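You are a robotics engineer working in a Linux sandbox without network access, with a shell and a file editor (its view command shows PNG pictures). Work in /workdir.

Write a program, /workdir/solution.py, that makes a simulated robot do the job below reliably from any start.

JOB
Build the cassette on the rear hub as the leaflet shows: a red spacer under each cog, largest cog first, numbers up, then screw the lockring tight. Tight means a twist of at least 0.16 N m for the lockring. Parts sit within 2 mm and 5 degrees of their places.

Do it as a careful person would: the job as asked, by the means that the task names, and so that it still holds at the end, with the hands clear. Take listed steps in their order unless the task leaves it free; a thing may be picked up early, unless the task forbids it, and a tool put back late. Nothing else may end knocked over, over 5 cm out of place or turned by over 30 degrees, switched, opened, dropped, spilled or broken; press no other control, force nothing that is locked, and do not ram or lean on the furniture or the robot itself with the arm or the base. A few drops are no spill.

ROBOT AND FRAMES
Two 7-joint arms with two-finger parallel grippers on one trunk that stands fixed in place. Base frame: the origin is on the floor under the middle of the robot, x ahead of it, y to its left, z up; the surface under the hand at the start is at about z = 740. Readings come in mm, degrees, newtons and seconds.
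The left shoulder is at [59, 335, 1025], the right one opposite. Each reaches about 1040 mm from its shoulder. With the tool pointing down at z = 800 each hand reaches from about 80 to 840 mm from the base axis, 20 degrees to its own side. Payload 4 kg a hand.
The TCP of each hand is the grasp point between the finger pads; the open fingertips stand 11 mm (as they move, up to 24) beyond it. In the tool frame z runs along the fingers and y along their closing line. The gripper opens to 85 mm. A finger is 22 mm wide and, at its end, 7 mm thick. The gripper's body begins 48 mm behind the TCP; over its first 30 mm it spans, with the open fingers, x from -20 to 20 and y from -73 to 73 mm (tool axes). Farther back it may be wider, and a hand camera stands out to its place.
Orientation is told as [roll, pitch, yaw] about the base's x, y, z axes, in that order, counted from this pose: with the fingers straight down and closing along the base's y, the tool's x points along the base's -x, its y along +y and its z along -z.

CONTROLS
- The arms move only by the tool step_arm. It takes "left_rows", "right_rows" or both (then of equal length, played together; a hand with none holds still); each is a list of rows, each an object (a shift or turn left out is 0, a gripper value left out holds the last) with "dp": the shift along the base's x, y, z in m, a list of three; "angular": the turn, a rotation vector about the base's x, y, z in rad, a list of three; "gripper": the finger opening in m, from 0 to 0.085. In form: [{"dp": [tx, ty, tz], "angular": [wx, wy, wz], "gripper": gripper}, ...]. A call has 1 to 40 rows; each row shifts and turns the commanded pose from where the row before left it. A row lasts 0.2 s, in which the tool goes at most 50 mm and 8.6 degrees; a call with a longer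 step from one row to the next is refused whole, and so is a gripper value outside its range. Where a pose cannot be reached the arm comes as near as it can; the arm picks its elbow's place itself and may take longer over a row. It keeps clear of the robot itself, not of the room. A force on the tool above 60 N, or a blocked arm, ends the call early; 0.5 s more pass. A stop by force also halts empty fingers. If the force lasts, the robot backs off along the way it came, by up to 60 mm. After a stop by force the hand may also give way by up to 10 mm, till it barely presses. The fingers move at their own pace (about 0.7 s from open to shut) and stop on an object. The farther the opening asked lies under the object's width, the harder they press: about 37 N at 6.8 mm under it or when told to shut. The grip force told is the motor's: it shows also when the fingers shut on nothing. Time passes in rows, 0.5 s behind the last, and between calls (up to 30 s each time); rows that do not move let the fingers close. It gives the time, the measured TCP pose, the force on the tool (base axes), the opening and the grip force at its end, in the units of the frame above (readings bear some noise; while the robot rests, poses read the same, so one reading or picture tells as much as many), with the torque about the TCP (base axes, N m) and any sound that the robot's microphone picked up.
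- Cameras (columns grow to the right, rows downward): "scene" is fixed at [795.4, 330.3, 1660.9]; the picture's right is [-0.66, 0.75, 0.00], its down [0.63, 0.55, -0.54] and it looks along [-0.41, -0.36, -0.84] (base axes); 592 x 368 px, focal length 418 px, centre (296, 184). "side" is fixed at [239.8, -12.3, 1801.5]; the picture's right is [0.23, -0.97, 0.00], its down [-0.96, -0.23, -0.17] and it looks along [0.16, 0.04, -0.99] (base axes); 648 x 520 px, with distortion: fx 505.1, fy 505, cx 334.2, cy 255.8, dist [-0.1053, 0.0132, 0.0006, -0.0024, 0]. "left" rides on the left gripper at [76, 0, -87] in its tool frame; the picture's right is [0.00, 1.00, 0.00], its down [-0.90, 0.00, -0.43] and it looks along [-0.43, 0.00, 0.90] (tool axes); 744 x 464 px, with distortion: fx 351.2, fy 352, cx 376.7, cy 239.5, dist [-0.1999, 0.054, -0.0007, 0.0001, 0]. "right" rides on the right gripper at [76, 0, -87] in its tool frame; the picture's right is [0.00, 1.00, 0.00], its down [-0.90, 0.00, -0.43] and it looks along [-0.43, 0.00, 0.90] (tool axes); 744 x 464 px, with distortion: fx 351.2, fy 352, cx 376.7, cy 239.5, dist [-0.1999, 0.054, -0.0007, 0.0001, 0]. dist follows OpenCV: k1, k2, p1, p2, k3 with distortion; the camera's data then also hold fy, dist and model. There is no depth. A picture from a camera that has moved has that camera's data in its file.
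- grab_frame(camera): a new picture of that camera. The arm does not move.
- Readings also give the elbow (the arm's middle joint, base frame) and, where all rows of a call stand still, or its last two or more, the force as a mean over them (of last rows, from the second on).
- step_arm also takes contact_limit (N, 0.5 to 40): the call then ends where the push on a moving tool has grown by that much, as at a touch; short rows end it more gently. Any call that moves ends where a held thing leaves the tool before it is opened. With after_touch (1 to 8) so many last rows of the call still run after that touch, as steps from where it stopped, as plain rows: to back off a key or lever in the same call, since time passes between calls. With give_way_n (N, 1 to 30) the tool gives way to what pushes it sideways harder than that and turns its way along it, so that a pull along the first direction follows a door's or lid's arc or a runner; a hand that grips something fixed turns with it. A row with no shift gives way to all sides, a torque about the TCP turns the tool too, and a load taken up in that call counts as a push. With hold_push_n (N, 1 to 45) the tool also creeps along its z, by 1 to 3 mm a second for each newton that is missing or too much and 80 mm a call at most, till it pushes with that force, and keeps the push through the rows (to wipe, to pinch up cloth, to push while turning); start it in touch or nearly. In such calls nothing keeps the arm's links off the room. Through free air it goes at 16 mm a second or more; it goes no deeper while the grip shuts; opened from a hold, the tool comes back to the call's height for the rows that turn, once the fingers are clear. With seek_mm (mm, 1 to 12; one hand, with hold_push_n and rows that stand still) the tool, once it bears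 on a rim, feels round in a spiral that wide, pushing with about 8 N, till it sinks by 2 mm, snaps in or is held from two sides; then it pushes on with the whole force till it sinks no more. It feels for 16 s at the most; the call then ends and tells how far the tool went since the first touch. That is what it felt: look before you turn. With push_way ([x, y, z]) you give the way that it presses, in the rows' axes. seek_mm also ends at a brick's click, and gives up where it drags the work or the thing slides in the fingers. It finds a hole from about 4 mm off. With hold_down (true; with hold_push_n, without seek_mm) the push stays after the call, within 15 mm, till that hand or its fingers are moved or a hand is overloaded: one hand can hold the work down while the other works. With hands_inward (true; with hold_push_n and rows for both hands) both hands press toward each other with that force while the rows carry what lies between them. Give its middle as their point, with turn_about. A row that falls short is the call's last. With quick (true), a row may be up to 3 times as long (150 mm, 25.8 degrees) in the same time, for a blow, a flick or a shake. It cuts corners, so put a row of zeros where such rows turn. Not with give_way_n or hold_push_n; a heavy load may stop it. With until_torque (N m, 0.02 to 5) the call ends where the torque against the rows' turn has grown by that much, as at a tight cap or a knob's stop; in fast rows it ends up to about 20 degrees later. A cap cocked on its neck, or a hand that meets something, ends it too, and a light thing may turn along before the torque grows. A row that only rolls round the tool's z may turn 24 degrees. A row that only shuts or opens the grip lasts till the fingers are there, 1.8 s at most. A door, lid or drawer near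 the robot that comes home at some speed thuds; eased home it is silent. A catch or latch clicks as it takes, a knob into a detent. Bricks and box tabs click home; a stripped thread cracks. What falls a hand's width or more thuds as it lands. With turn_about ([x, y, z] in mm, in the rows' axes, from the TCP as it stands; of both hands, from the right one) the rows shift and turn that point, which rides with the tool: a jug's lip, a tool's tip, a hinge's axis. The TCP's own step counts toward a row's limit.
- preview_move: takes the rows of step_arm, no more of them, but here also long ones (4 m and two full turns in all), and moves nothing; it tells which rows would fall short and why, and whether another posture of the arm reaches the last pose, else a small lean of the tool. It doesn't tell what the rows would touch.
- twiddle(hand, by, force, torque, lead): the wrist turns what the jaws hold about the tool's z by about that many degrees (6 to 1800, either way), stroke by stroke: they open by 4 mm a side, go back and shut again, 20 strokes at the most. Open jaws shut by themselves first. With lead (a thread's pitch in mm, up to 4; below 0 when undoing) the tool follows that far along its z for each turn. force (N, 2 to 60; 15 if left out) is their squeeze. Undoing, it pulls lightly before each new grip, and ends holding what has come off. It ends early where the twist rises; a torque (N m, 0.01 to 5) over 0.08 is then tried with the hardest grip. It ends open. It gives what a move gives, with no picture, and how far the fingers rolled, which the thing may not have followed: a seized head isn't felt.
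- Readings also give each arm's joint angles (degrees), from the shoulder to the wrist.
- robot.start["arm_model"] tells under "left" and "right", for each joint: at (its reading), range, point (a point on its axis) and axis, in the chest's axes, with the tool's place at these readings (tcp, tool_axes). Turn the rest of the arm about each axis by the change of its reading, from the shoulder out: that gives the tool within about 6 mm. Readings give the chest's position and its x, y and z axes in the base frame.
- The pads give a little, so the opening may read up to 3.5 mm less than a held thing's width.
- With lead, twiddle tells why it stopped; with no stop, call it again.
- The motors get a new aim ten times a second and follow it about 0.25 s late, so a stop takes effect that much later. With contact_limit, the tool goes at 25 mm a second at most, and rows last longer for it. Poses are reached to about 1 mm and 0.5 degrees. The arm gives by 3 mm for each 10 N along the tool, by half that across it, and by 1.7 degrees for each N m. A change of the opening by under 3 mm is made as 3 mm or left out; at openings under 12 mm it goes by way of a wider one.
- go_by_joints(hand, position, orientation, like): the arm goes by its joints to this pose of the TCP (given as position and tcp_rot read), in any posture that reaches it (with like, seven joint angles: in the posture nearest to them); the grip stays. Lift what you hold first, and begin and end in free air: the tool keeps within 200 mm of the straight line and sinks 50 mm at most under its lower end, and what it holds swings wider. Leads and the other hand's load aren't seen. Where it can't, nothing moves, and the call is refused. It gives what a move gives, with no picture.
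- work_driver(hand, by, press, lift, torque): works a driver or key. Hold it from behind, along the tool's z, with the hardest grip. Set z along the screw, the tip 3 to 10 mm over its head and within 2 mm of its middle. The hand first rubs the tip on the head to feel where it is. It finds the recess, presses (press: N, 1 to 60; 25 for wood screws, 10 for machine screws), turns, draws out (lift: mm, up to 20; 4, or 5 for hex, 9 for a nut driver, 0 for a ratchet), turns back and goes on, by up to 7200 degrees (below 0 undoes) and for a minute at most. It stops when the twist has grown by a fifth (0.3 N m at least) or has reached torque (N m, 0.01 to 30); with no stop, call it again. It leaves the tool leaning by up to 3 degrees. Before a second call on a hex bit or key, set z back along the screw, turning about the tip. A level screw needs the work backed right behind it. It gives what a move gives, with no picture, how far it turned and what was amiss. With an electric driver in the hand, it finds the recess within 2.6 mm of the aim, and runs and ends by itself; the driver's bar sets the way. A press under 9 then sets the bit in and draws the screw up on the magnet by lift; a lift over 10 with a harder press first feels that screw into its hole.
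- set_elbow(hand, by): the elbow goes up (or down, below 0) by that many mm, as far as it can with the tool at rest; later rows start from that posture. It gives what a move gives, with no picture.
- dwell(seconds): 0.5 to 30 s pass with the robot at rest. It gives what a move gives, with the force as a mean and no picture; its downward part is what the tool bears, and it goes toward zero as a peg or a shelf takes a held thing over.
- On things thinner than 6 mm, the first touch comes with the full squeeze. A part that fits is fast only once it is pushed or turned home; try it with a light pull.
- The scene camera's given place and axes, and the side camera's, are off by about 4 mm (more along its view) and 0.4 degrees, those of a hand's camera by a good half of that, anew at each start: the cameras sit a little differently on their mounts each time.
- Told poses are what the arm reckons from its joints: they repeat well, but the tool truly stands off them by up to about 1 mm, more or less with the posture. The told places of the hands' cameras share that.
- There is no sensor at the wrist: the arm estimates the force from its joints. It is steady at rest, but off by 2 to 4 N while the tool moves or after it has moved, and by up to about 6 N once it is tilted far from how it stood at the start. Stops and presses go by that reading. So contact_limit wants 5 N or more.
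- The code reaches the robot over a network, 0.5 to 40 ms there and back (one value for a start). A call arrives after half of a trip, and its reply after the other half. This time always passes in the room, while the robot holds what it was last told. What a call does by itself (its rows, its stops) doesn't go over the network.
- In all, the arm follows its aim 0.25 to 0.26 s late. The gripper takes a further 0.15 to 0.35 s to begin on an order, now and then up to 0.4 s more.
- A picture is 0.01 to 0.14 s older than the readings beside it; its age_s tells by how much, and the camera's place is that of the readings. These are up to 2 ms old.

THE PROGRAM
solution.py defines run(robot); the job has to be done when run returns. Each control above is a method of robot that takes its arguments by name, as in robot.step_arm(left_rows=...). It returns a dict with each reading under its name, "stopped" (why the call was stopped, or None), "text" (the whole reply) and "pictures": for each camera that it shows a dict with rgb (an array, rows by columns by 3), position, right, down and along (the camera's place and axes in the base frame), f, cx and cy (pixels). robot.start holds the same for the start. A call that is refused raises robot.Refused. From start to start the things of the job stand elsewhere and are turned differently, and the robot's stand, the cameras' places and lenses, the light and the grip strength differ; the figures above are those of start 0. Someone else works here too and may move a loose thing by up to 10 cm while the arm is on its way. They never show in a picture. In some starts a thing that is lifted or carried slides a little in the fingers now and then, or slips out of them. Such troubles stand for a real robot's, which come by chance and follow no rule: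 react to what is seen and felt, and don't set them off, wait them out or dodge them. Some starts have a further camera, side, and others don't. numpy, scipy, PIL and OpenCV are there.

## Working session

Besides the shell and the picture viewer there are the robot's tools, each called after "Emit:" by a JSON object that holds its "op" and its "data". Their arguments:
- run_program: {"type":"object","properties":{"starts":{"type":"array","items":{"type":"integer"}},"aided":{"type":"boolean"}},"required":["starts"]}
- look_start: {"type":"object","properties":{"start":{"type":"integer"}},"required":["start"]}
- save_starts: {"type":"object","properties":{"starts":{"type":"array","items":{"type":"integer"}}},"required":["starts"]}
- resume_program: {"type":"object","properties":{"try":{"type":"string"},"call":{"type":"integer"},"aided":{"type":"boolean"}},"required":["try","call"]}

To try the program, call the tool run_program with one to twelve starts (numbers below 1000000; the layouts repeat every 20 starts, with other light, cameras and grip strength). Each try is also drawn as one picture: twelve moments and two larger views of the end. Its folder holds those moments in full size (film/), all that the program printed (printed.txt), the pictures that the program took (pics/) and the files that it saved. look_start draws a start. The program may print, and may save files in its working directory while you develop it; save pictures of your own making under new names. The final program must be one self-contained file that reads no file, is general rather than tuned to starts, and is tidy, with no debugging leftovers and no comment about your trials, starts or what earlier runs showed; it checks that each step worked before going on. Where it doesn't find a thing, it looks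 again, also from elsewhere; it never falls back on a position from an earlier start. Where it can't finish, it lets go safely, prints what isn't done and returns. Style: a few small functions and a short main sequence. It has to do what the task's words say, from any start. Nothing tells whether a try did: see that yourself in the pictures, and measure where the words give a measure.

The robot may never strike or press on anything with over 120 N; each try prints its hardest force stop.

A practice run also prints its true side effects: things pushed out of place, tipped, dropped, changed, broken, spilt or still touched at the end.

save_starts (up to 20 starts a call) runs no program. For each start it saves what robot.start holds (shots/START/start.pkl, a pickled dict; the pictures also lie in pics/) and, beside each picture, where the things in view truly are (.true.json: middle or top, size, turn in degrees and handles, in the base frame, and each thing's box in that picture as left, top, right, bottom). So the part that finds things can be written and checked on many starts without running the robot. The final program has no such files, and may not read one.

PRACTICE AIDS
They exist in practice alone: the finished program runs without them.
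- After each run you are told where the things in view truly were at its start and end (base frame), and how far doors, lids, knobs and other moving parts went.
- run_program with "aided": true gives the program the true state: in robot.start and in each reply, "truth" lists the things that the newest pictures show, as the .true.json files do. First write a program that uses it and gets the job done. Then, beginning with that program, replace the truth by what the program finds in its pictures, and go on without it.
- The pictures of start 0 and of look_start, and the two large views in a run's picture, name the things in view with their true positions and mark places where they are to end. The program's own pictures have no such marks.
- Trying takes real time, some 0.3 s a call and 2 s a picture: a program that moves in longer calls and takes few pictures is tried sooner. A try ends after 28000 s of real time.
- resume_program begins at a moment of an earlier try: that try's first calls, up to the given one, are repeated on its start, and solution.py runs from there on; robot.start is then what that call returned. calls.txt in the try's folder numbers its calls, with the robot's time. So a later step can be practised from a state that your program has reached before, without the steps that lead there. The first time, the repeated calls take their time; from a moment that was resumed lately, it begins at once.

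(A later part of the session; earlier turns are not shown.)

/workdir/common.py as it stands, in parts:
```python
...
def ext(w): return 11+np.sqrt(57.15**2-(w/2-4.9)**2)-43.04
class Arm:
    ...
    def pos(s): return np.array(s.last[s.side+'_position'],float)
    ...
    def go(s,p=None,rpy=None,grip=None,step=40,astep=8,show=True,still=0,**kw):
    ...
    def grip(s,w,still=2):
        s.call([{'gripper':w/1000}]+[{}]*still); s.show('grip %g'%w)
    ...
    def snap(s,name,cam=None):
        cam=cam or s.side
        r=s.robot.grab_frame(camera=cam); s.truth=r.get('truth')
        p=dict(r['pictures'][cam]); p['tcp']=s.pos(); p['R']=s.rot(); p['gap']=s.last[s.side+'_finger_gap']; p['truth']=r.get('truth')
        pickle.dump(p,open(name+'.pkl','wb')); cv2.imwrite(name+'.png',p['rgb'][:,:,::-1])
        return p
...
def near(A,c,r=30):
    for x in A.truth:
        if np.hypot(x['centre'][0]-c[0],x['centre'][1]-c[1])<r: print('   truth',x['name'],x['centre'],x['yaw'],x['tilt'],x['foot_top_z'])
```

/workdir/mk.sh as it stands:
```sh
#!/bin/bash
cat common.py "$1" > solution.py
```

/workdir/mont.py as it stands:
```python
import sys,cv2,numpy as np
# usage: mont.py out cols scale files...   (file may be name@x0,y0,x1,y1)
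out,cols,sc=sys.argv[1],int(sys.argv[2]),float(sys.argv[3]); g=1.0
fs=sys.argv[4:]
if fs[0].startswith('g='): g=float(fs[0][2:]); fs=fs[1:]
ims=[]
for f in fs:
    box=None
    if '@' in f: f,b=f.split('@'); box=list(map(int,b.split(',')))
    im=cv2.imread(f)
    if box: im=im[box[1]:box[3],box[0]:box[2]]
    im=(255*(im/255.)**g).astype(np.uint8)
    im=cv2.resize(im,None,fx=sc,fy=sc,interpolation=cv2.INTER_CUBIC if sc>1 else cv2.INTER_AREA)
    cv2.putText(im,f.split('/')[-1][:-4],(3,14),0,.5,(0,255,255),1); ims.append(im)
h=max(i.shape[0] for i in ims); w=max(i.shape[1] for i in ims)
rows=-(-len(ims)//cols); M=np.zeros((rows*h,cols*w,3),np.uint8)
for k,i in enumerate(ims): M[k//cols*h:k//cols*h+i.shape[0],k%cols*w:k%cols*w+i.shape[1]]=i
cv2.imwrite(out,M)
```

```bash
cd /workdir; R=$(ls -d runs/* | tail -1); cut -c1-190 $R/printed.txt;  python3 mont.py v/a.png 2 1.3 g=0.7 $R/d_{3,5,6,7}.png; tail -5 $R/calls.txt
```

```text
go r t 1.5 p [379.4, -330.6, 1099.4] err [-0.6, -0.6, -0.6] rot [0.1, -0.1, 0.0] F [0.6, 2.0, -2.8] T [-0.27, 0.04, 0.09] gap 85.2 0.1 stop None
grip 30 l t 9.3 p [442.4, -0.6, 775.6] err [0.4, -0.6, 0.7] rot [0.0, 0.1, 0.1] F [-0.4, 1.6, 0.6] T [-0.08, 0.05, 0.0] gap 41.2 33.5 stop None
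go l t 14.1 p [526.1, -1.0, 913.8] err [0.7, -0.4, 0.9] rot [0.0, 0.0, 0.1] F [-1.2, 0.1, -0.1] T [0.2, -0.06, 0.02] gap 41.2 34.5 stop None
go l t 18.6 p [525.4, 0.0, 873.9] err [0.0, 0.6, 0.5] rot [0.1, 0.2, 0.2] F [-4.7, 3.8, 2.5] T [0.02, -0.54, -0.09] gap 41.2 34.3 stop None
grip 50 l t 20.1 p [525.2, -1.1, 873.8] err [-0.2, -0.5, 0.4] rot [-0.2, -0.1, 0.2] F [-2.6, 0.4, -0.1] T [-0.02, -0.41, -0.05] gap 50.4 0.1 stop None
go l t 25.4 p [601.3, 185.8, 762.4] err [0.3, -0.2, -0.6] rot [0.0, 0.0, 0.1] F [-3.3, 0.2, 0.4] T [0.1, -0.41, -0.13] gap 85.2 0.0 stop None
go l t 28.0 p [589.8, 186.0, 763.6] err [6.8, 0.0, 0.6] rot [-0.2, -0.6, 0.3] F [8.5, 0.6, -2.2] T [0.04, -0.31, -0.27] gap 86.0 0.1 stop None
go l t 29.1 p [589.3, 186.1, 764.1] err [10.3, 0.1, 1.1] rot [-0.2, -1.0, 0.4] F [13.3, -0.1, -4.7] T [0.18, -0.44, -0.28] gap 86.4 1.3 stop None
go l t 30.2 p [588.9, 186.3, 764.8] err [13.9, 0.3, 1.8] rot [-0.3, -1.4, 0.5] F [19.8, -1.6, -5.8] T [0.17, -0.4, -0.23] gap 86.4 0.5 stop None
go l t 31.4 p [572.9, 185.3, 765.7] err [1.9, -0.7, 2.7] rot [-0.1, -0.2, 0.1] F [-1.0, -0.9, 3.1] T [0.3, -0.41, -0.07] gap 86.4 0.4 stop None
go l t 32.7 p [574.5, 186.1, 763.2] err [0.6, 0.1, 0.2] rot [-0.1, 0.1, 0.2] F [-2.3, 0.5, -0.4] T [-0.06, -0.53, -0.06] gap 85.2 0.0 stop None
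   truth twenty-one-tooth cog [552.0, 186.0, 760.0] -88.0 19 [743.0, 776.0]
go l t 34.2 p [574.7, 185.8, 769.0] err [0.8, -0.2, 0.0] rot [-0.1, 0.0, 0.1] F [-1.3, 1.0, -1.9] T [-0.02, -0.3, -0.2] gap 85.2 0.1 stop None
   truth twenty-one-tooth cog [552.0, 186.0, 759.0] -89.0 19 [743.0, 776.0]
go l t 36.4 p [573.7, 185.8, 924.4] err [-0.2, -0.2, -0.6] rot [-0.1, 0.0, 0.1] F [-0.9, 0.2, -0.2] T [0.11, -0.22, -0.15] gap 85.2 0.1 stop None
go l t 39.5 p [529.9, -0.2, 925.1] err [0.4, -0.3, 0.1] rot [-0.1, 0.0, 0.1] F [-3.1, -0.8, -2.0] T [0.2, -0.43, -0.06] gap 85.2 0.1 stop None
   truth cassette spacer [525.0, 0.0, 853.0] -90.0 0 [852.0, 855.0]
go l t 40.6 p [530.3, -0.7, 896.1] err [0.8, -0.8, 0.1] rot [0.0, 0.0, 0.1] F [-1.3, 1.9, -2.0] T [-0.02, -0.1, -0.1] gap 85.2 0.0 stop None
   truth cassette spacer [525.0, 0.0, 853.0] -90.0 0 [852.0, 855.0]
go l t 45.2 p [530.4, -0.1, 886.3] err [0.9, -0.2, 0.3] rot [0.0, 0.0, 0.1] F [-0.8, 0.0, -1.1] T [0.3, -0.11, 0.05] gap 85.2 0.1 stop None
dwell l t 46.3 p [530.6, -0.3, 885.8] err [1.1, -0.4, -0.2] rot [-0.1, 0.0, 0.1] F [-1.8, -0.7, -0.7] T [0.4, -0.26, 0.09] gap 85.2 0.1 stop None
   truth cassette spacer [525.0, 0.0, 853.0] -90.0 0 [852.0, 855.0]
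27 40.6 s step_arm
28 40.7 s grab_frame
29 45.2 s step_arm
30 46.3 s dwell
31 46.3 s grab_frame
```

View /workdir/v/a.png

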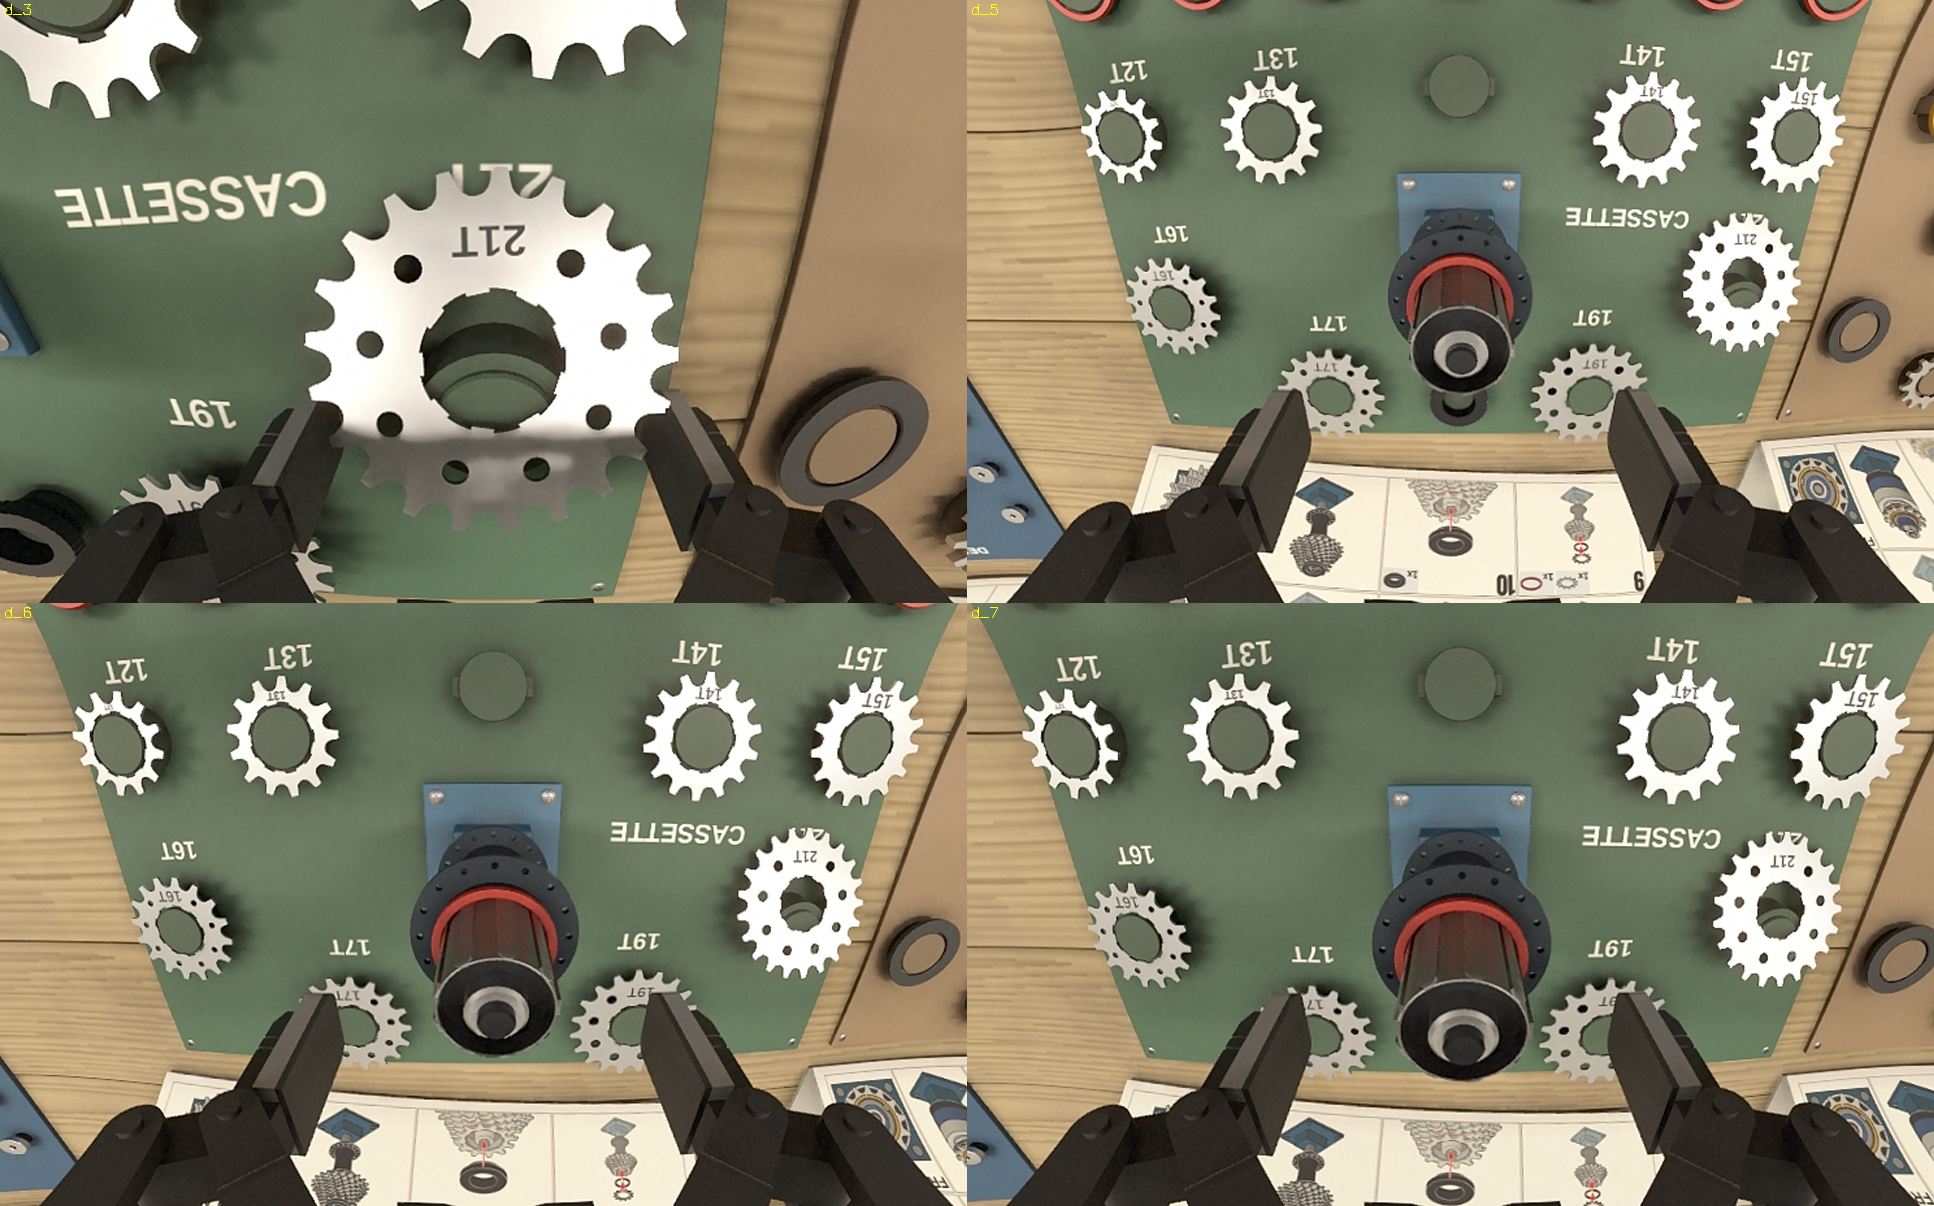

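```bash
cd /workdir; cat > e10.py <<'EOF'
H=np.array([525,0.])
def run(robot):
    L=Arm(robot,'left')
    C=np.array([458,198.]); z=755+ext(65)
    L.go([*C,930],[0,0,0],grip=75,show=False)
    L.go([*C,790],show=False)
    L.go([*C,z],step=6,still=1); L.grip(54); off=L.pos()[:2]-C; z=L.pos()[2]
    L.go([*C,790],step=8,show=False)
    L.go([*C,925],show=False)
    top=z+888.5-760
    L.go([*(H+off),925],show=False)
    for dx,dy,yaw in ((0,0,0),(0,0,3),(0,0,6),(0,0,10),(0,0,20),(0,0,40),(1,0,0),(0,1,0),(2,0,0),(0,2,0),(3,0,0)):
        print('TEST',dx,dy,yaw)
        p=H+off+[dx,dy]
        L.go([*p,top+3],[0,0,yaw],still=1,step=5)
        L.go([*p,top-6],step=.5,contact_limit=6); L.snap('t_%d_%d_%d'%(dx,dy,yaw)); near(L,H)
        L.go([*p,top+3],step=3,show=False)
EOF
./mk.sh e10.py
```

```text
(no output)
```

Emit:
{"op": "run_program", "data": {"starts": [0], "aided": true}}

```text
start 0: the program ran to its end; ended at 73 s after 51 calls; force stops 0; side effects: cog is still touched; picture: runs/012_start0/film.png
truly, at the start (base frame, mm): cassette spacer middle [374.0, 207.0, 755.0], turned -90.0 degrees; twenty-one-tooth cog middle [570.0, 186.0, 761.0], turned -90.0 degrees; cassette spacer middle [374.0, 138.0, 755.0], turned -90.0 degrees; nineteen-tooth cog middle [635.0, 90.0, 761.0], turned -90.0 degrees; cassette spacer middle [374.0, 69.0, 755.0], turned -90.0 degrees; seventeen-tooth cog middle [635.0, -88.0, 761.0], turned -90.0 degrees; cassette spacer middle [374.0, 0.0, 755.0], turned -90.0 degrees; sixteen-tooth cog middle [568.0, -190.0, 761.0], turned -90.0 degrees; cassette spacer middle [374.0, -69.0, 755.0], turned -90.0 degrees; fifteen-tooth cog middle [458.0, 198.0, 761.0], turned -90.0 degrees; cassette spacer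 middle [374.0, -138.0, 755.0], turned -90.0 degrees; fourteen-tooth cog middle [462.0, 103.0, 761.0], turned -90.0 degrees; cassette spacer middle [374.0, -207.0, 755.0], turned -90.0 degrees; thirteen-tooth cog middle [462.0, -103.0, 761.0], turned -90.0 degrees; cassette spacer middle [442.0, 0.0, 755.0], turned -90.0 degrees; twelve-tooth cog middle [458.0, -198.0, 761.0], turned -90.0 degrees
truly, at the end (base frame, mm): cassette spacer middle [374.0, 207.0, 755.0], turned -90.0 degrees; twenty-one-tooth cog middle [570.0, 186.0, 761.0], turned -90.0 degrees; cassette spacer middle [374.0, 138.0, 755.0], turned -90.0 degrees; nineteen-tooth cog middle [635.0, 90.0, 761.0], turned -90.0 degrees; cassette spacer middle [374.0, 69.0, 755.0], turned -90.0 degrees; seventeen-tooth cog middle [635.0, -88.0, 761.0], turned -90.0 degrees; cassette spacer middle [374.0, 0.0, 755.0], turned -90.0 degrees; sixteen-tooth cog middle [568.0, -190.0, 761.0], turned -90.0 degrees; cassette spacer middle [374.0, -69.0, 755.0], turned -90.0 degrees; fifteen-tooth cog middle [528.0, -2.0, 893.0], turned -90.0 degrees; cassette spacer middle [374.0, -138.0, 755.0], turned -90.0 degrees; fourteen-tooth cog middle [462.0, 103.0, 761.0], turned -90.0 degrees; cassette spacer middle [374.0, -207.0, 755.0], turned -90.0 degrees; thirteen-tooth cog middle [462.0, -103.0, 761.0], turned -90.0 degrees; cassette spacer middle [442.0, 0.0, 755.0], turned -90.0 degrees; twelve-tooth cog middle [458.0, -198.0, 761.0], turned -90.0 degrees
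 -50.0 1 [888.0, 891.0]
TEST 1 0 0
go l t 46.5 p [527.0, -0.7, 904.2] err [0.5, -0.0, -0.2] rot [-0.1, -0.2, 0.1] F [-1.7, -0.5, -1.6] T [0.02, -0.19, -0.04] gap 64.8 33.4 stop None
go l t 49.4 p [527.0, -0.7, 901.2] err [0.0, 0.0, 0.0] rot [0.0, -0.2, 0.2] F [-3.3, -0.3, 1.8] T [0.0, -0.42, 0.07] gap 64.8 34.2 stop stopped in row 11 (left hand): the force on the tool changed by as much as was asked; the commanded pose now lies on the row's line, as far along as the tool got
   truth fifteen-tooth cog [526.0, -1.0, 890.0] -90.0 1 [888.0, 891.0]
TEST 0 1 0
go l t 51.3 p [524.8, 0.2, 903.9] err [-0.7, -0.1, -0.5] rot [-0.1, -0.2, 0.2] F [-1.9, 0.6, -0.8] T [-0.06, -0.37, -0.03] gap 64.8 33.7 stop None
go l t 54.2 p [525.0, 0.1, 901.0] err [0.0, 0.0, 0.0] rot [0.0, -0.2, 0.2] F [-2.7, -1.8, 2.3] T [0.36, -0.51, 0.01] gap 64.8 33.3 stop stopped in row 12 (left hand): the force on the tool changed by as much as was asked; the commanded pose now lies on the row's line, as far along as the tool got
   truth fifteen-tooth cog [524.0, 0.0, 890.0] -90.0 1 [888.0, 891.0]
TEST 2 0 0
go l t 56.1 p [527.4, -0.2, 904.2] err [-0.1, 0.5, -0.2] rot [-0.1, -0.2, 0.2] F [-1.2, -0.8, 1.0] T [0.26, -0.26, -0.25] gap 64.8 33.7 stop None
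go l t 59.8 p [527.4, 0.1, 901.0] err [0.0, 0.0, 0.0] rot [0.0, -0.2, 0.2] F [-3.3, -0.8, -0.5] T [0.28, -0.48, -0.12] gap 64.8 33.7 stop stopped in row 16 (left hand): the force on the tool changed by as much as was asked; the commanded pose now lies on the row's line, as far along as the tool got
   truth fifteen-tooth cog [527.0, 0.0, 890.0] -90.0 1 [888.0, 891.0]
TEST 0 2 0
go l t 61.7 p [525.7, 0.9, 904.1] err [0.2, -0.4, -0.3] rot [-0.1, -0.2, 0.2] F [-0.7, 0.2, -1.3] T [0.07, -0.13, -0.18] gap 64.8 34.0 stop None
go l t 65.8 p [525.7, 0.9, 895.4] err [0.2, -0.4, -0.0] rot [-0.1, -0.2, 0.2] F [-1.0, 0.8, 0.5] T [-0.05, -0.02, -0.12] gap 64.8 33.2 stop None
   truth fifteen-tooth cog [525.0, 1.0, 884.0] -90.0 1 [882.0, 886.0]
TEST 3 0 0
go l t 67.9 p [528.6, -0.9, 904.4] err [0.1, -0.2, -0.0] rot [-0.1, -0.2, 0.1] F [-1.4, 0.3, -0.2] T [0.04, -0.09, -0.3] gap 64.8 33.6 stop None
go l t 71.7 p [528.4, -0.7, 901.0] err [0.0, 0.0, 0.0] rot [0.0, -0.2, 0.2] F [-0.8, -0.4, 0.6] T [0.18, 0.0, -0.19] gap 64.8 33.2 stop stopped in row 16 (left hand): the force on the tool changed by as much as was asked; the commanded pose now lies on the row's line, as far along as the tool got
   truth fifteen-tooth cog [528.0, -1.0, 890.0] -90.0 1 [888.0, 891.0]
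```

```bash
cd /workdir; R=$(ls -d runs/* | tail -1); cut -c1-190 $R/printed.txt;  python3 mont.py v/a.png 4 2.4 g=0.7 $(ls $R/t_*.png | sed 's/$/@280,220,480,400/')
```

```text
go l t 4.4 p [458.4, 197.0, 772.5] err [0.4, -1.0, -0.5] rot [0.0, 0.1, 0.1] F [-1.6, -0.1, -0.1] T [0.05, -0.35, 0.07] gap 75.2 0.1 stop None
grip 54 l t 6.0 p [458.5, 197.3, 772.9] err [0.5, -0.7, -0.1] rot [0.1, 0.1, 0.1] F [-1.4, 2.9, 0.6] T [-0.19, -0.35, 0.02] gap 64.8 34.0 stop None
TEST 0 0 0
go l t 12.0 p [525.4, -0.5, 904.4] err [-0.1, 0.2, -0.0] rot [0.0, 0.1, 0.1] F [-3.0, -0.7, -0.6] T [0.22, -0.47, -0.03] gap 64.8 33.6 stop None
go l t 15.4 p [525.9, -0.9, 901.0] err [0.0, 0.0, 0.0] rot [0.1, 0.1, 0.1] F [-3.5, -1.8, 0.9] T [0.39, -0.5, -0.02] gap 64.8 33.6 stop stopped in row 14 (left hand): the force on the tool c
   truth fifteen-tooth cog [525.0, -1.0, 890.0] -90.0 1 [888.0, 891.0]
TEST 0 0 3
go l t 17.3 p [525.3, -1.2, 904.4] err [-0.2, -0.5, -0.0] rot [0.0, 0.1, 2.9] F [-1.7, -0.8, -0.6] T [0.17, -0.26, 0.01] gap 64.8 33.2 stop None
go l t 20.9 p [525.0, -1.3, 901.1] err [0.0, 0.0, 0.0] rot [0.1, 0.1, 2.9] F [-2.1, -0.1, -0.4] T [0.12, -0.3, 0.08] gap 64.8 34.0 stop stopped in row 16 (left hand): the force on the tool c
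   truth fifteen-tooth cog [525.0, -2.0, 890.0] -87.0 1 [888.0, 891.0]
TEST 0 0 6
go l t 22.9 p [526.1, -0.4, 904.0] err [0.6, 0.3, -0.4] rot [0.0, 0.1, 5.7] F [-1.9, 1.6, -1.5] T [-0.17, -0.41, -0.16] gap 64.8 33.5 stop None
go l t 26.1 p [526.0, -0.1, 901.1] err [0.0, 0.0, 0.0] rot [0.1, 0.1, 5.7] F [-1.4, 0.2, 0.4] T [0.13, -0.23, -0.15] gap 64.8 33.9 stop stopped in row 14 (left hand): the force on the tool c
   truth fifteen-tooth cog [525.0, 0.0, 890.0] -84.0 1 [888.0, 891.0]
TEST 0 0 10
go l t 28.2 p [525.1, -0.8, 904.8] err [-0.4, -0.1, 0.4] rot [0.0, 0.1, 10.1] F [-2.3, -0.8, 1.0] T [0.49, -0.34, -0.2] gap 64.8 33.6 stop None
go l t 31.9 p [525.4, -1.0, 901.1] err [0.0, 0.0, 0.0] rot [0.1, 0.1, 10.1] F [-1.4, 1.2, 0.3] T [0.23, -0.15, -0.08] gap 64.8 33.5 stop stopped in row 16 (left hand): the force on the tool 
   truth fifteen-tooth cog [525.0, -1.0, 890.0] -80.0 1 [888.0, 891.0]
TEST 0 0 20
go l t 34.2 p [525.5, -0.4, 904.7] err [0.0, 0.3, 0.3] rot [0.1, 0.1, 20.1] F [-2.8, 0.3, -0.3] T [0.24, -0.44, -0.13] gap 64.8 33.6 stop None
go l t 37.9 p [525.1, -0.9, 901.1] err [0.0, 0.0, 0.0] rot [0.1, 0.1, 20.1] F [-0.3, -0.2, 0.8] T [0.33, -0.11, -0.1] gap 64.8 33.1 stop stopped in row 16 (left hand): the force on the tool 
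   truth fifteen-tooth cog [525.0, -1.0, 890.0] -70.0 1 [888.0, 891.0]
TEST 0 0 40
go l t 40.2 p [525.7, -0.1, 904.4] err [0.2, 0.6, -0.0] rot [-0.1, 0.1, 39.7] F [-1.5, -1.7, 0.4] T [0.46, -0.29, -0.15] gap 64.8 33.5 stop None
go l t 43.8 p [525.9, -0.5, 901.2] err [0.0, 0.0, 0.0] rot [-0.1, 0.1, 40.2] F [-3.3, -3.2, 0.9] T [0.64, -0.56, -0.03] gap 64.8 33.4 stop stopped in row 16 (left hand): the force on the too
   truth fifteen-tooth cog [525.0, -1.0, 890.0] -50.0 1 [888.0, 891.0]
TEST 1 0 0
go l t 46.5 p [527.0, -0.7, 904.2] err [0.5, -0.0, -0.2] rot [-0.1, -0.2, 0.1] F [-1.7, -0.5, -1.6] T [0.02, -0.19, -0.04] gap 64.8 33.4 stop None
go l t 49.4 p [527.0, -0.7, 901.2] err [0.0, 0.0, 0.0] rot [0.0, -0.2, 0.2] F [-3.3, -0.3, 1.8] T [0.0, -0.42, 0.07] gap 64.8 34.2 stop stopped in row 11 (left hand): the force on the tool c
   truth fifteen-tooth cog [526.0, -1.0, 890.0] -90.0 1 [888.0, 891.0]
TEST 0 1 0
go l t 51.3 p [524.8, 0.2, 903.9] err [-0.7, -0.1, -0.5] rot [-0.1, -0.2, 0.2] F [-1.9, 0.6, -0.8] T [-0.06, -0.37, -0.03] gap 64.8 33.7 stop None
go l t 54.2 p [525.0, 0.1, 901.0] err [0.0, 0.0, 0.0] rot [0.0, -0.2, 0.2] F [-2.7, -1.8, 2.3] T [0.36, -0.51, 0.01] gap 64.8 33.3 stop stopped in row 12 (left hand): the force on the tool c
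   truth fifteen-tooth cog [524.0, 0.0, 890.0] -90.0 1 [888.0, 891.0]
TEST 2 0 0
go l t 56.1 p [527.4, -0.2, 904.2] err [-0.1, 0.5, -0.2] rot [-0.1, -0.2, 0.2] F [-1.2, -0.8, 1.0] T [0.26, -0.26, -0.25] gap 64.8 33.7 stop None
go l t 59.8 p [527.4, 0.1, 901.0] err [0.0, 0.0, 0.0] rot [0.0, -0.2, 0.2] F [-3.3, -0.8, -0.5] T [0.28, -0.48, -0.12] gap 64.8 33.7 stop stopped in row 16 (left hand): the force on the tool
   truth fifteen-tooth cog [527.0, 0.0, 890.0] -90.0 1 [888.0, 891.0]
TEST 0 2 0
go l t 61.7 p [525.7, 0.9, 904.1] err [0.2, -0.4, -0.3] rot [-0.1, -0.2, 0.2] F [-0.7, 0.2, -1.3] T [0.07, -0.13, -0.18] gap 64.8 34.0 stop None
go l t 65.8 p [525.7, 0.9, 895.4] err [0.2, -0.4, -0.0] rot [-0.1, -0.2, 0.2] F [-1.0, 0.8, 0.5] T [-0.05, -0.02, -0.12] gap 64.8 33.2 stop None
   truth fifteen-tooth cog [525.0, 1.0, 884.0] -90.0 1 [882.0, 886.0]
TEST 3 0 0
go l t 67.9 p [528.6, -0.9, 904.4] err [0.1, -0.2, -0.0] rot [-0.1, -0.2, 0.1] F [-1.4, 0.3, -0.2] T [0.04, -0.09, -0.3] gap 64.8 33.6 stop None
go l t 71.7 p [528.4, -0.7, 901.0] err [0.0, 0.0, 0.0] rot [0.0, -0.2, 0.2] F [-0.8, -0.4, 0.6] T [0.18, 0.0, -0.19] gap 64.8 33.2 stop stopped in row 16 (left hand): the force on the tool c
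   truth fifteen-tooth cog [528.0, -1.0, 890.0] -90.0 1 [888.0, 891.0]
```

View /workdir/v/a.png

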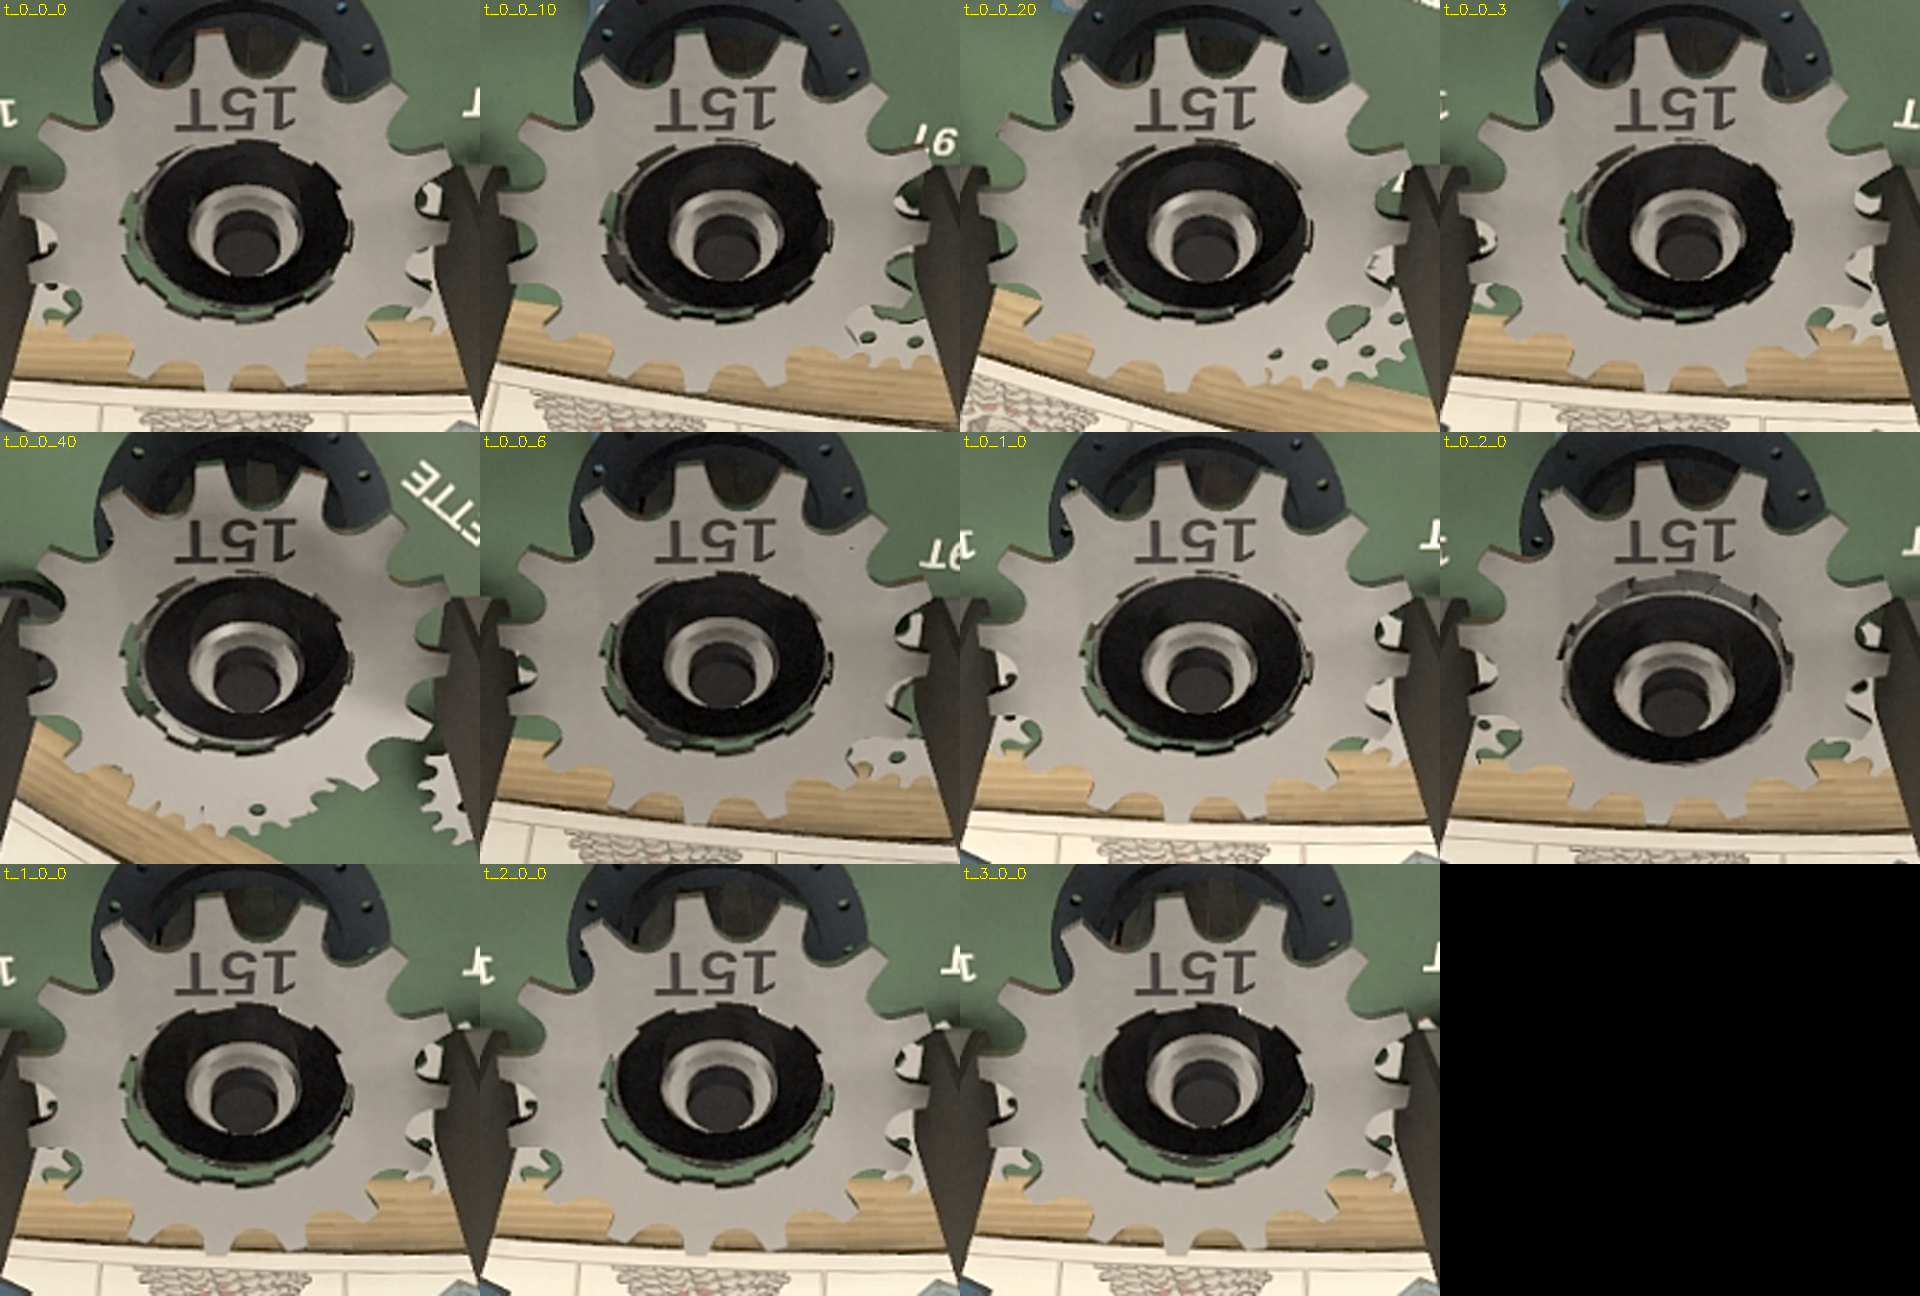

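```bash
cd /workdir && ls && cat common.py && cat geo.py && cat mont.py && cat e10.py && ls runs
```

```text
common.py
e1.py
e10.py
e2.py
e3.py
e4.py
e5.py
e6.py
e7.py
e8.py
e9.py
geo.py
mk.sh
mont.py
pics
runs
shots
solution.py
start0
v
import numpy as np, cv2, pickle, time
from scipy.spatial.transform import Rotation as Rot
R0=np.diag([-1.,1.,-1.])
def rot_of(rpy): return Rot.from_euler('xyz',rpy,degrees=True).as_matrix()@R0
def rpy_of(R): return Rot.from_matrix(R@R0).as_euler('xyz',degrees=True)
def ext(w): return 11+np.sqrt(57.15**2-(w/2-4.9)**2)-43.04
class Arm:
    def __init__(s,robot,side):
        s.robot=robot; s.side=side; s.last=robot.start
        s.p=s.pos(); s.R=s.rot()
    def pos(s): return np.array(s.last[s.side+'_position'],float)
    def rot(s): return rot_of(s.last[s.side+'_tcp_rot'])
    def force(s): return np.array(s.last[s.side+'_contact_force'],float)
    def gap(s): return s.last[s.side+'_finger_gap']
    def call(s,rows,**kw):
        r=s.robot.step_arm(**{s.side+'_rows':rows},**kw); s.last=r
        return r
    def go(s,p=None,rpy=None,grip=None,step=40,astep=8,show=True,still=0,**kw):
        p0=s.p; Ra=s.R
        p=p0 if p is None else np.array(p,float)
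        R=Ra if rpy is None else rot_of(rpy)
        w=Rot.from_matrix(R@Ra.T).as_rotvec(); d=p-p0
        n=int(max(1,np.ceil(np.linalg.norm(d)/step),np.ceil(np.degrees(np.linalg.norm(w))/astep)))
        row={'dp':(d/n/1000).tolist(),'angular':(w/n).tolist()}
        if grip is not None: row['gripper']=grip/1000
        rows=[row]*n+[{}]*still
        s.p=p; s.R=R
        while rows:
            r=s.call(rows[:40],**kw); rows=rows[40:]
            if r['stopped']:
                s.p=s.pos(); break
        if show: s.show('go')
        return r
    def grip(s,w,still=2):
        s.call([{'gripper':w/1000}]+[{}]*still); s.show('grip %g'%w)
    def dwell(s,t=.5):
        s.last=s.robot.dwell(seconds=t); s.show('dwell')
    def show(s,tag=''):
        r=s.last; k=s.side
        print(tag,k[0],'t',r['clock'],'p',r[k+'_position'],'err',np.round(s.pos()-s.p,1).tolist(),'rot',r[k+'_tcp_rot'],'F',r[k+'_contact_force'],'T',r[k+'_ft_torque'],'gap',r[k+'_finger_gap'],r[k+'_grip_force'],'stop',r['stopped'],flush=True)
    def snap(s,name,cam=None):
        cam=cam or s.side
        r=s.robot.grab_frame(camera=cam); s.truth=r.get('truth')
        p=dict(r['pictures'][cam]); p['tcp']=s.pos(); p['R']=s.rot(); p['gap']=s.last[s.side+'_finger_gap']; p['truth']=r.get('truth')
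        pickle.dump(p,open(name+'.pkl','wb')); cv2.imwrite(name+'.png',p['rgb'][:,:,::-1])
        return p
    def tell(s,*names):
        t=s.truth
        if isinstance(t,dict): t=t.get('things',t)
        for x in t or []:
            if any(n in x['name'] for n in names): print('   truth',x['name'],x['centre'],x['yaw'],x['tilt'])
def precise(A,p,n=4,tol=.15):
    p=np.array(p,float)
    for i in range(n):
        e=p-A.pos()
        if np.abs(e[:2]).max()<=tol: break
        A.go(A.p+e,still=1)
def near(A,c,r=30):
    for x in A.truth:
        if np.hypot(x['centre'][0]-c[0],x['centre'][1]-c[1])<r: print('   truth',x['name'],x['centre'],x['yaw'],x['tilt'],x['foot_top_z'])
import numpy as np, cv2, pickle
def load(f): return pickle.load(open(f,'rb'))
def project(p,X):
    X=np.asarray(X,float)-p['position']
    z=X@p['along']; x=X@p['right']/z; y=X@p['down']/z
    k1,k2,p1,p2,k3=p.get('dist',np.zeros(5)); r2=x*x+y*y; s=1+r2*(k1+r2*(k2+r2*k3))
    return np.stack([p['f']*(x*s+2*p1*x*y+p2*(r2+2*x*x))+p['cx'],p.get('fy',p['f'])*(y*s+p1*(r2+2*y*y)+2*p2*x*y)+p['cy']],-1)
def ray(p,uv):
    K=np.array([[p['f'],0,p['cx']],[0,p.get('fy',p['f']),p['cy']],[0,0,1]])
    uv=np.asarray(uv,float)
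    x=cv2.undistortPointsIter(uv.reshape(-1,1,2),K,np.array(p.get('dist',np.zeros(5)),float),None,None,(3,50,1e-9))[:,0]
    d=x[:,:1]*p['right']+x[:,1:]*p['down']+p['along']
    return d.reshape(uv.shape[:-1]+(3,))
def onplane(p,uv,z):
    d=ray(p,uv); return p['position']+d*((z-p['position'][2])/d[...,2:])
def rect(p,c,z,half,res):
    g=np.arange(-half,half+1e-6,res); X,Y=np.meshgrid(g+c[0],g+c[1],indexing='ij')
    uv=project(p,np.stack([X,Y,np.full_like(X,z)],-1)).astype(np.float32)
    return cv2.remap(p['rgb'],uv[...,0],uv[...,1],cv2.INTER_CUBIC)
def tri(obs):
    A=np.zeros((3,3));b=np.zeros(3)
    for p,uv in obs:
        d=ray(p,uv); d/=np.linalg.norm(d); M=np.eye(3)-np.outer(d,d); A+=M;b+=M@p['position']
    X=np.linalg.solve(A,b); return X,[np.round(project(p,X)-uv,2) for p,uv in obs]
def gam(im,g): return (255*(im/255.)**g).astype(np.uint8)
import sys,cv2,numpy as np
# usage: mont.py out cols scale files...   (file may be name@x0,y0,x1,y1)
out,cols,sc=sys.argv[1],int(sys.argv[2]),float(sys.argv[3]); g=1.0
fs=sys.argv[4:]
if fs[0].startswith('g='): g=float(fs[0][2:]); fs=fs[1:]
ims=[]
for f in fs:
    box=None
    if '@' in f: f,b=f.split('@'); box=list(map(int,b.split(',')))
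    im=cv2.imread(f)
    if box: im=im[box[1]:box[3],box[0]:box[2]]
    im=(255*(im/255.)**g).astype(np.uint8)
    im=cv2.resize(im,None,fx=sc,fy=sc,interpolation=cv2.INTER_CUBIC if sc>1 else cv2.INTER_AREA)
    cv2.putText(im,f.split('/')[-1][:-4],(3,14),0,.5,(0,255,255),1); ims.append(im)
h=max(i.shape[0] for i in ims); w=max(i.shape[1] for i in ims)
rows=-(-len(ims)//cols); M=np.zeros((rows*h,cols*w,3),np.uint8)
for k,i in enumerate(ims): M[k//cols*h:k//cols*h+i.shape[0],k%cols*w:k%cols*w+i.shape[1]]=i
cv2.imwrite(out,M)
H=np.array([525,0.])
def run(robot):
    L=Arm(robot,'left')
    C=np.array([458,198.]); z=755+ext(65)
    L.go([*C,930],[0,0,0],grip=75,show=False)
    L.go([*C,790],show=False)
    L.go([*C,z],step=6,still=1); L.grip(54); off=L.pos()[:2]-C; z=L.pos()[2]
    L.go([*C,790],step=8,show=False)
    L.go([*C,925],show=False)
    top=z+888.5-760
    L.go([*(H+off),925],show=False)
    for dx,dy,yaw in ((0,0,0),(0,0,3),(0,0,6),(0,0,10),(0,0,20),(0,0,40),(1,0,0),(0,1,0),(2,0,0),(0,2,0),(3,0,0)):
        print('TEST',dx,dy,yaw)
        p=H+off+[dx,dy]
        L.go([*p,top+3],[0,0,yaw],still=1,step=5)
        L.go([*p,top-6],step=.5,contact_limit=6); L.snap('t_%d_%d_%d'%(dx,dy,yaw)); near(L,H)
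        L.go([*p,top+3],step=3,show=False)
002_start0
003_start0
004_start0
005_start0
006_start0
007_start0
008_start0
009_start0
010_start0
011_start0
012_start0
```

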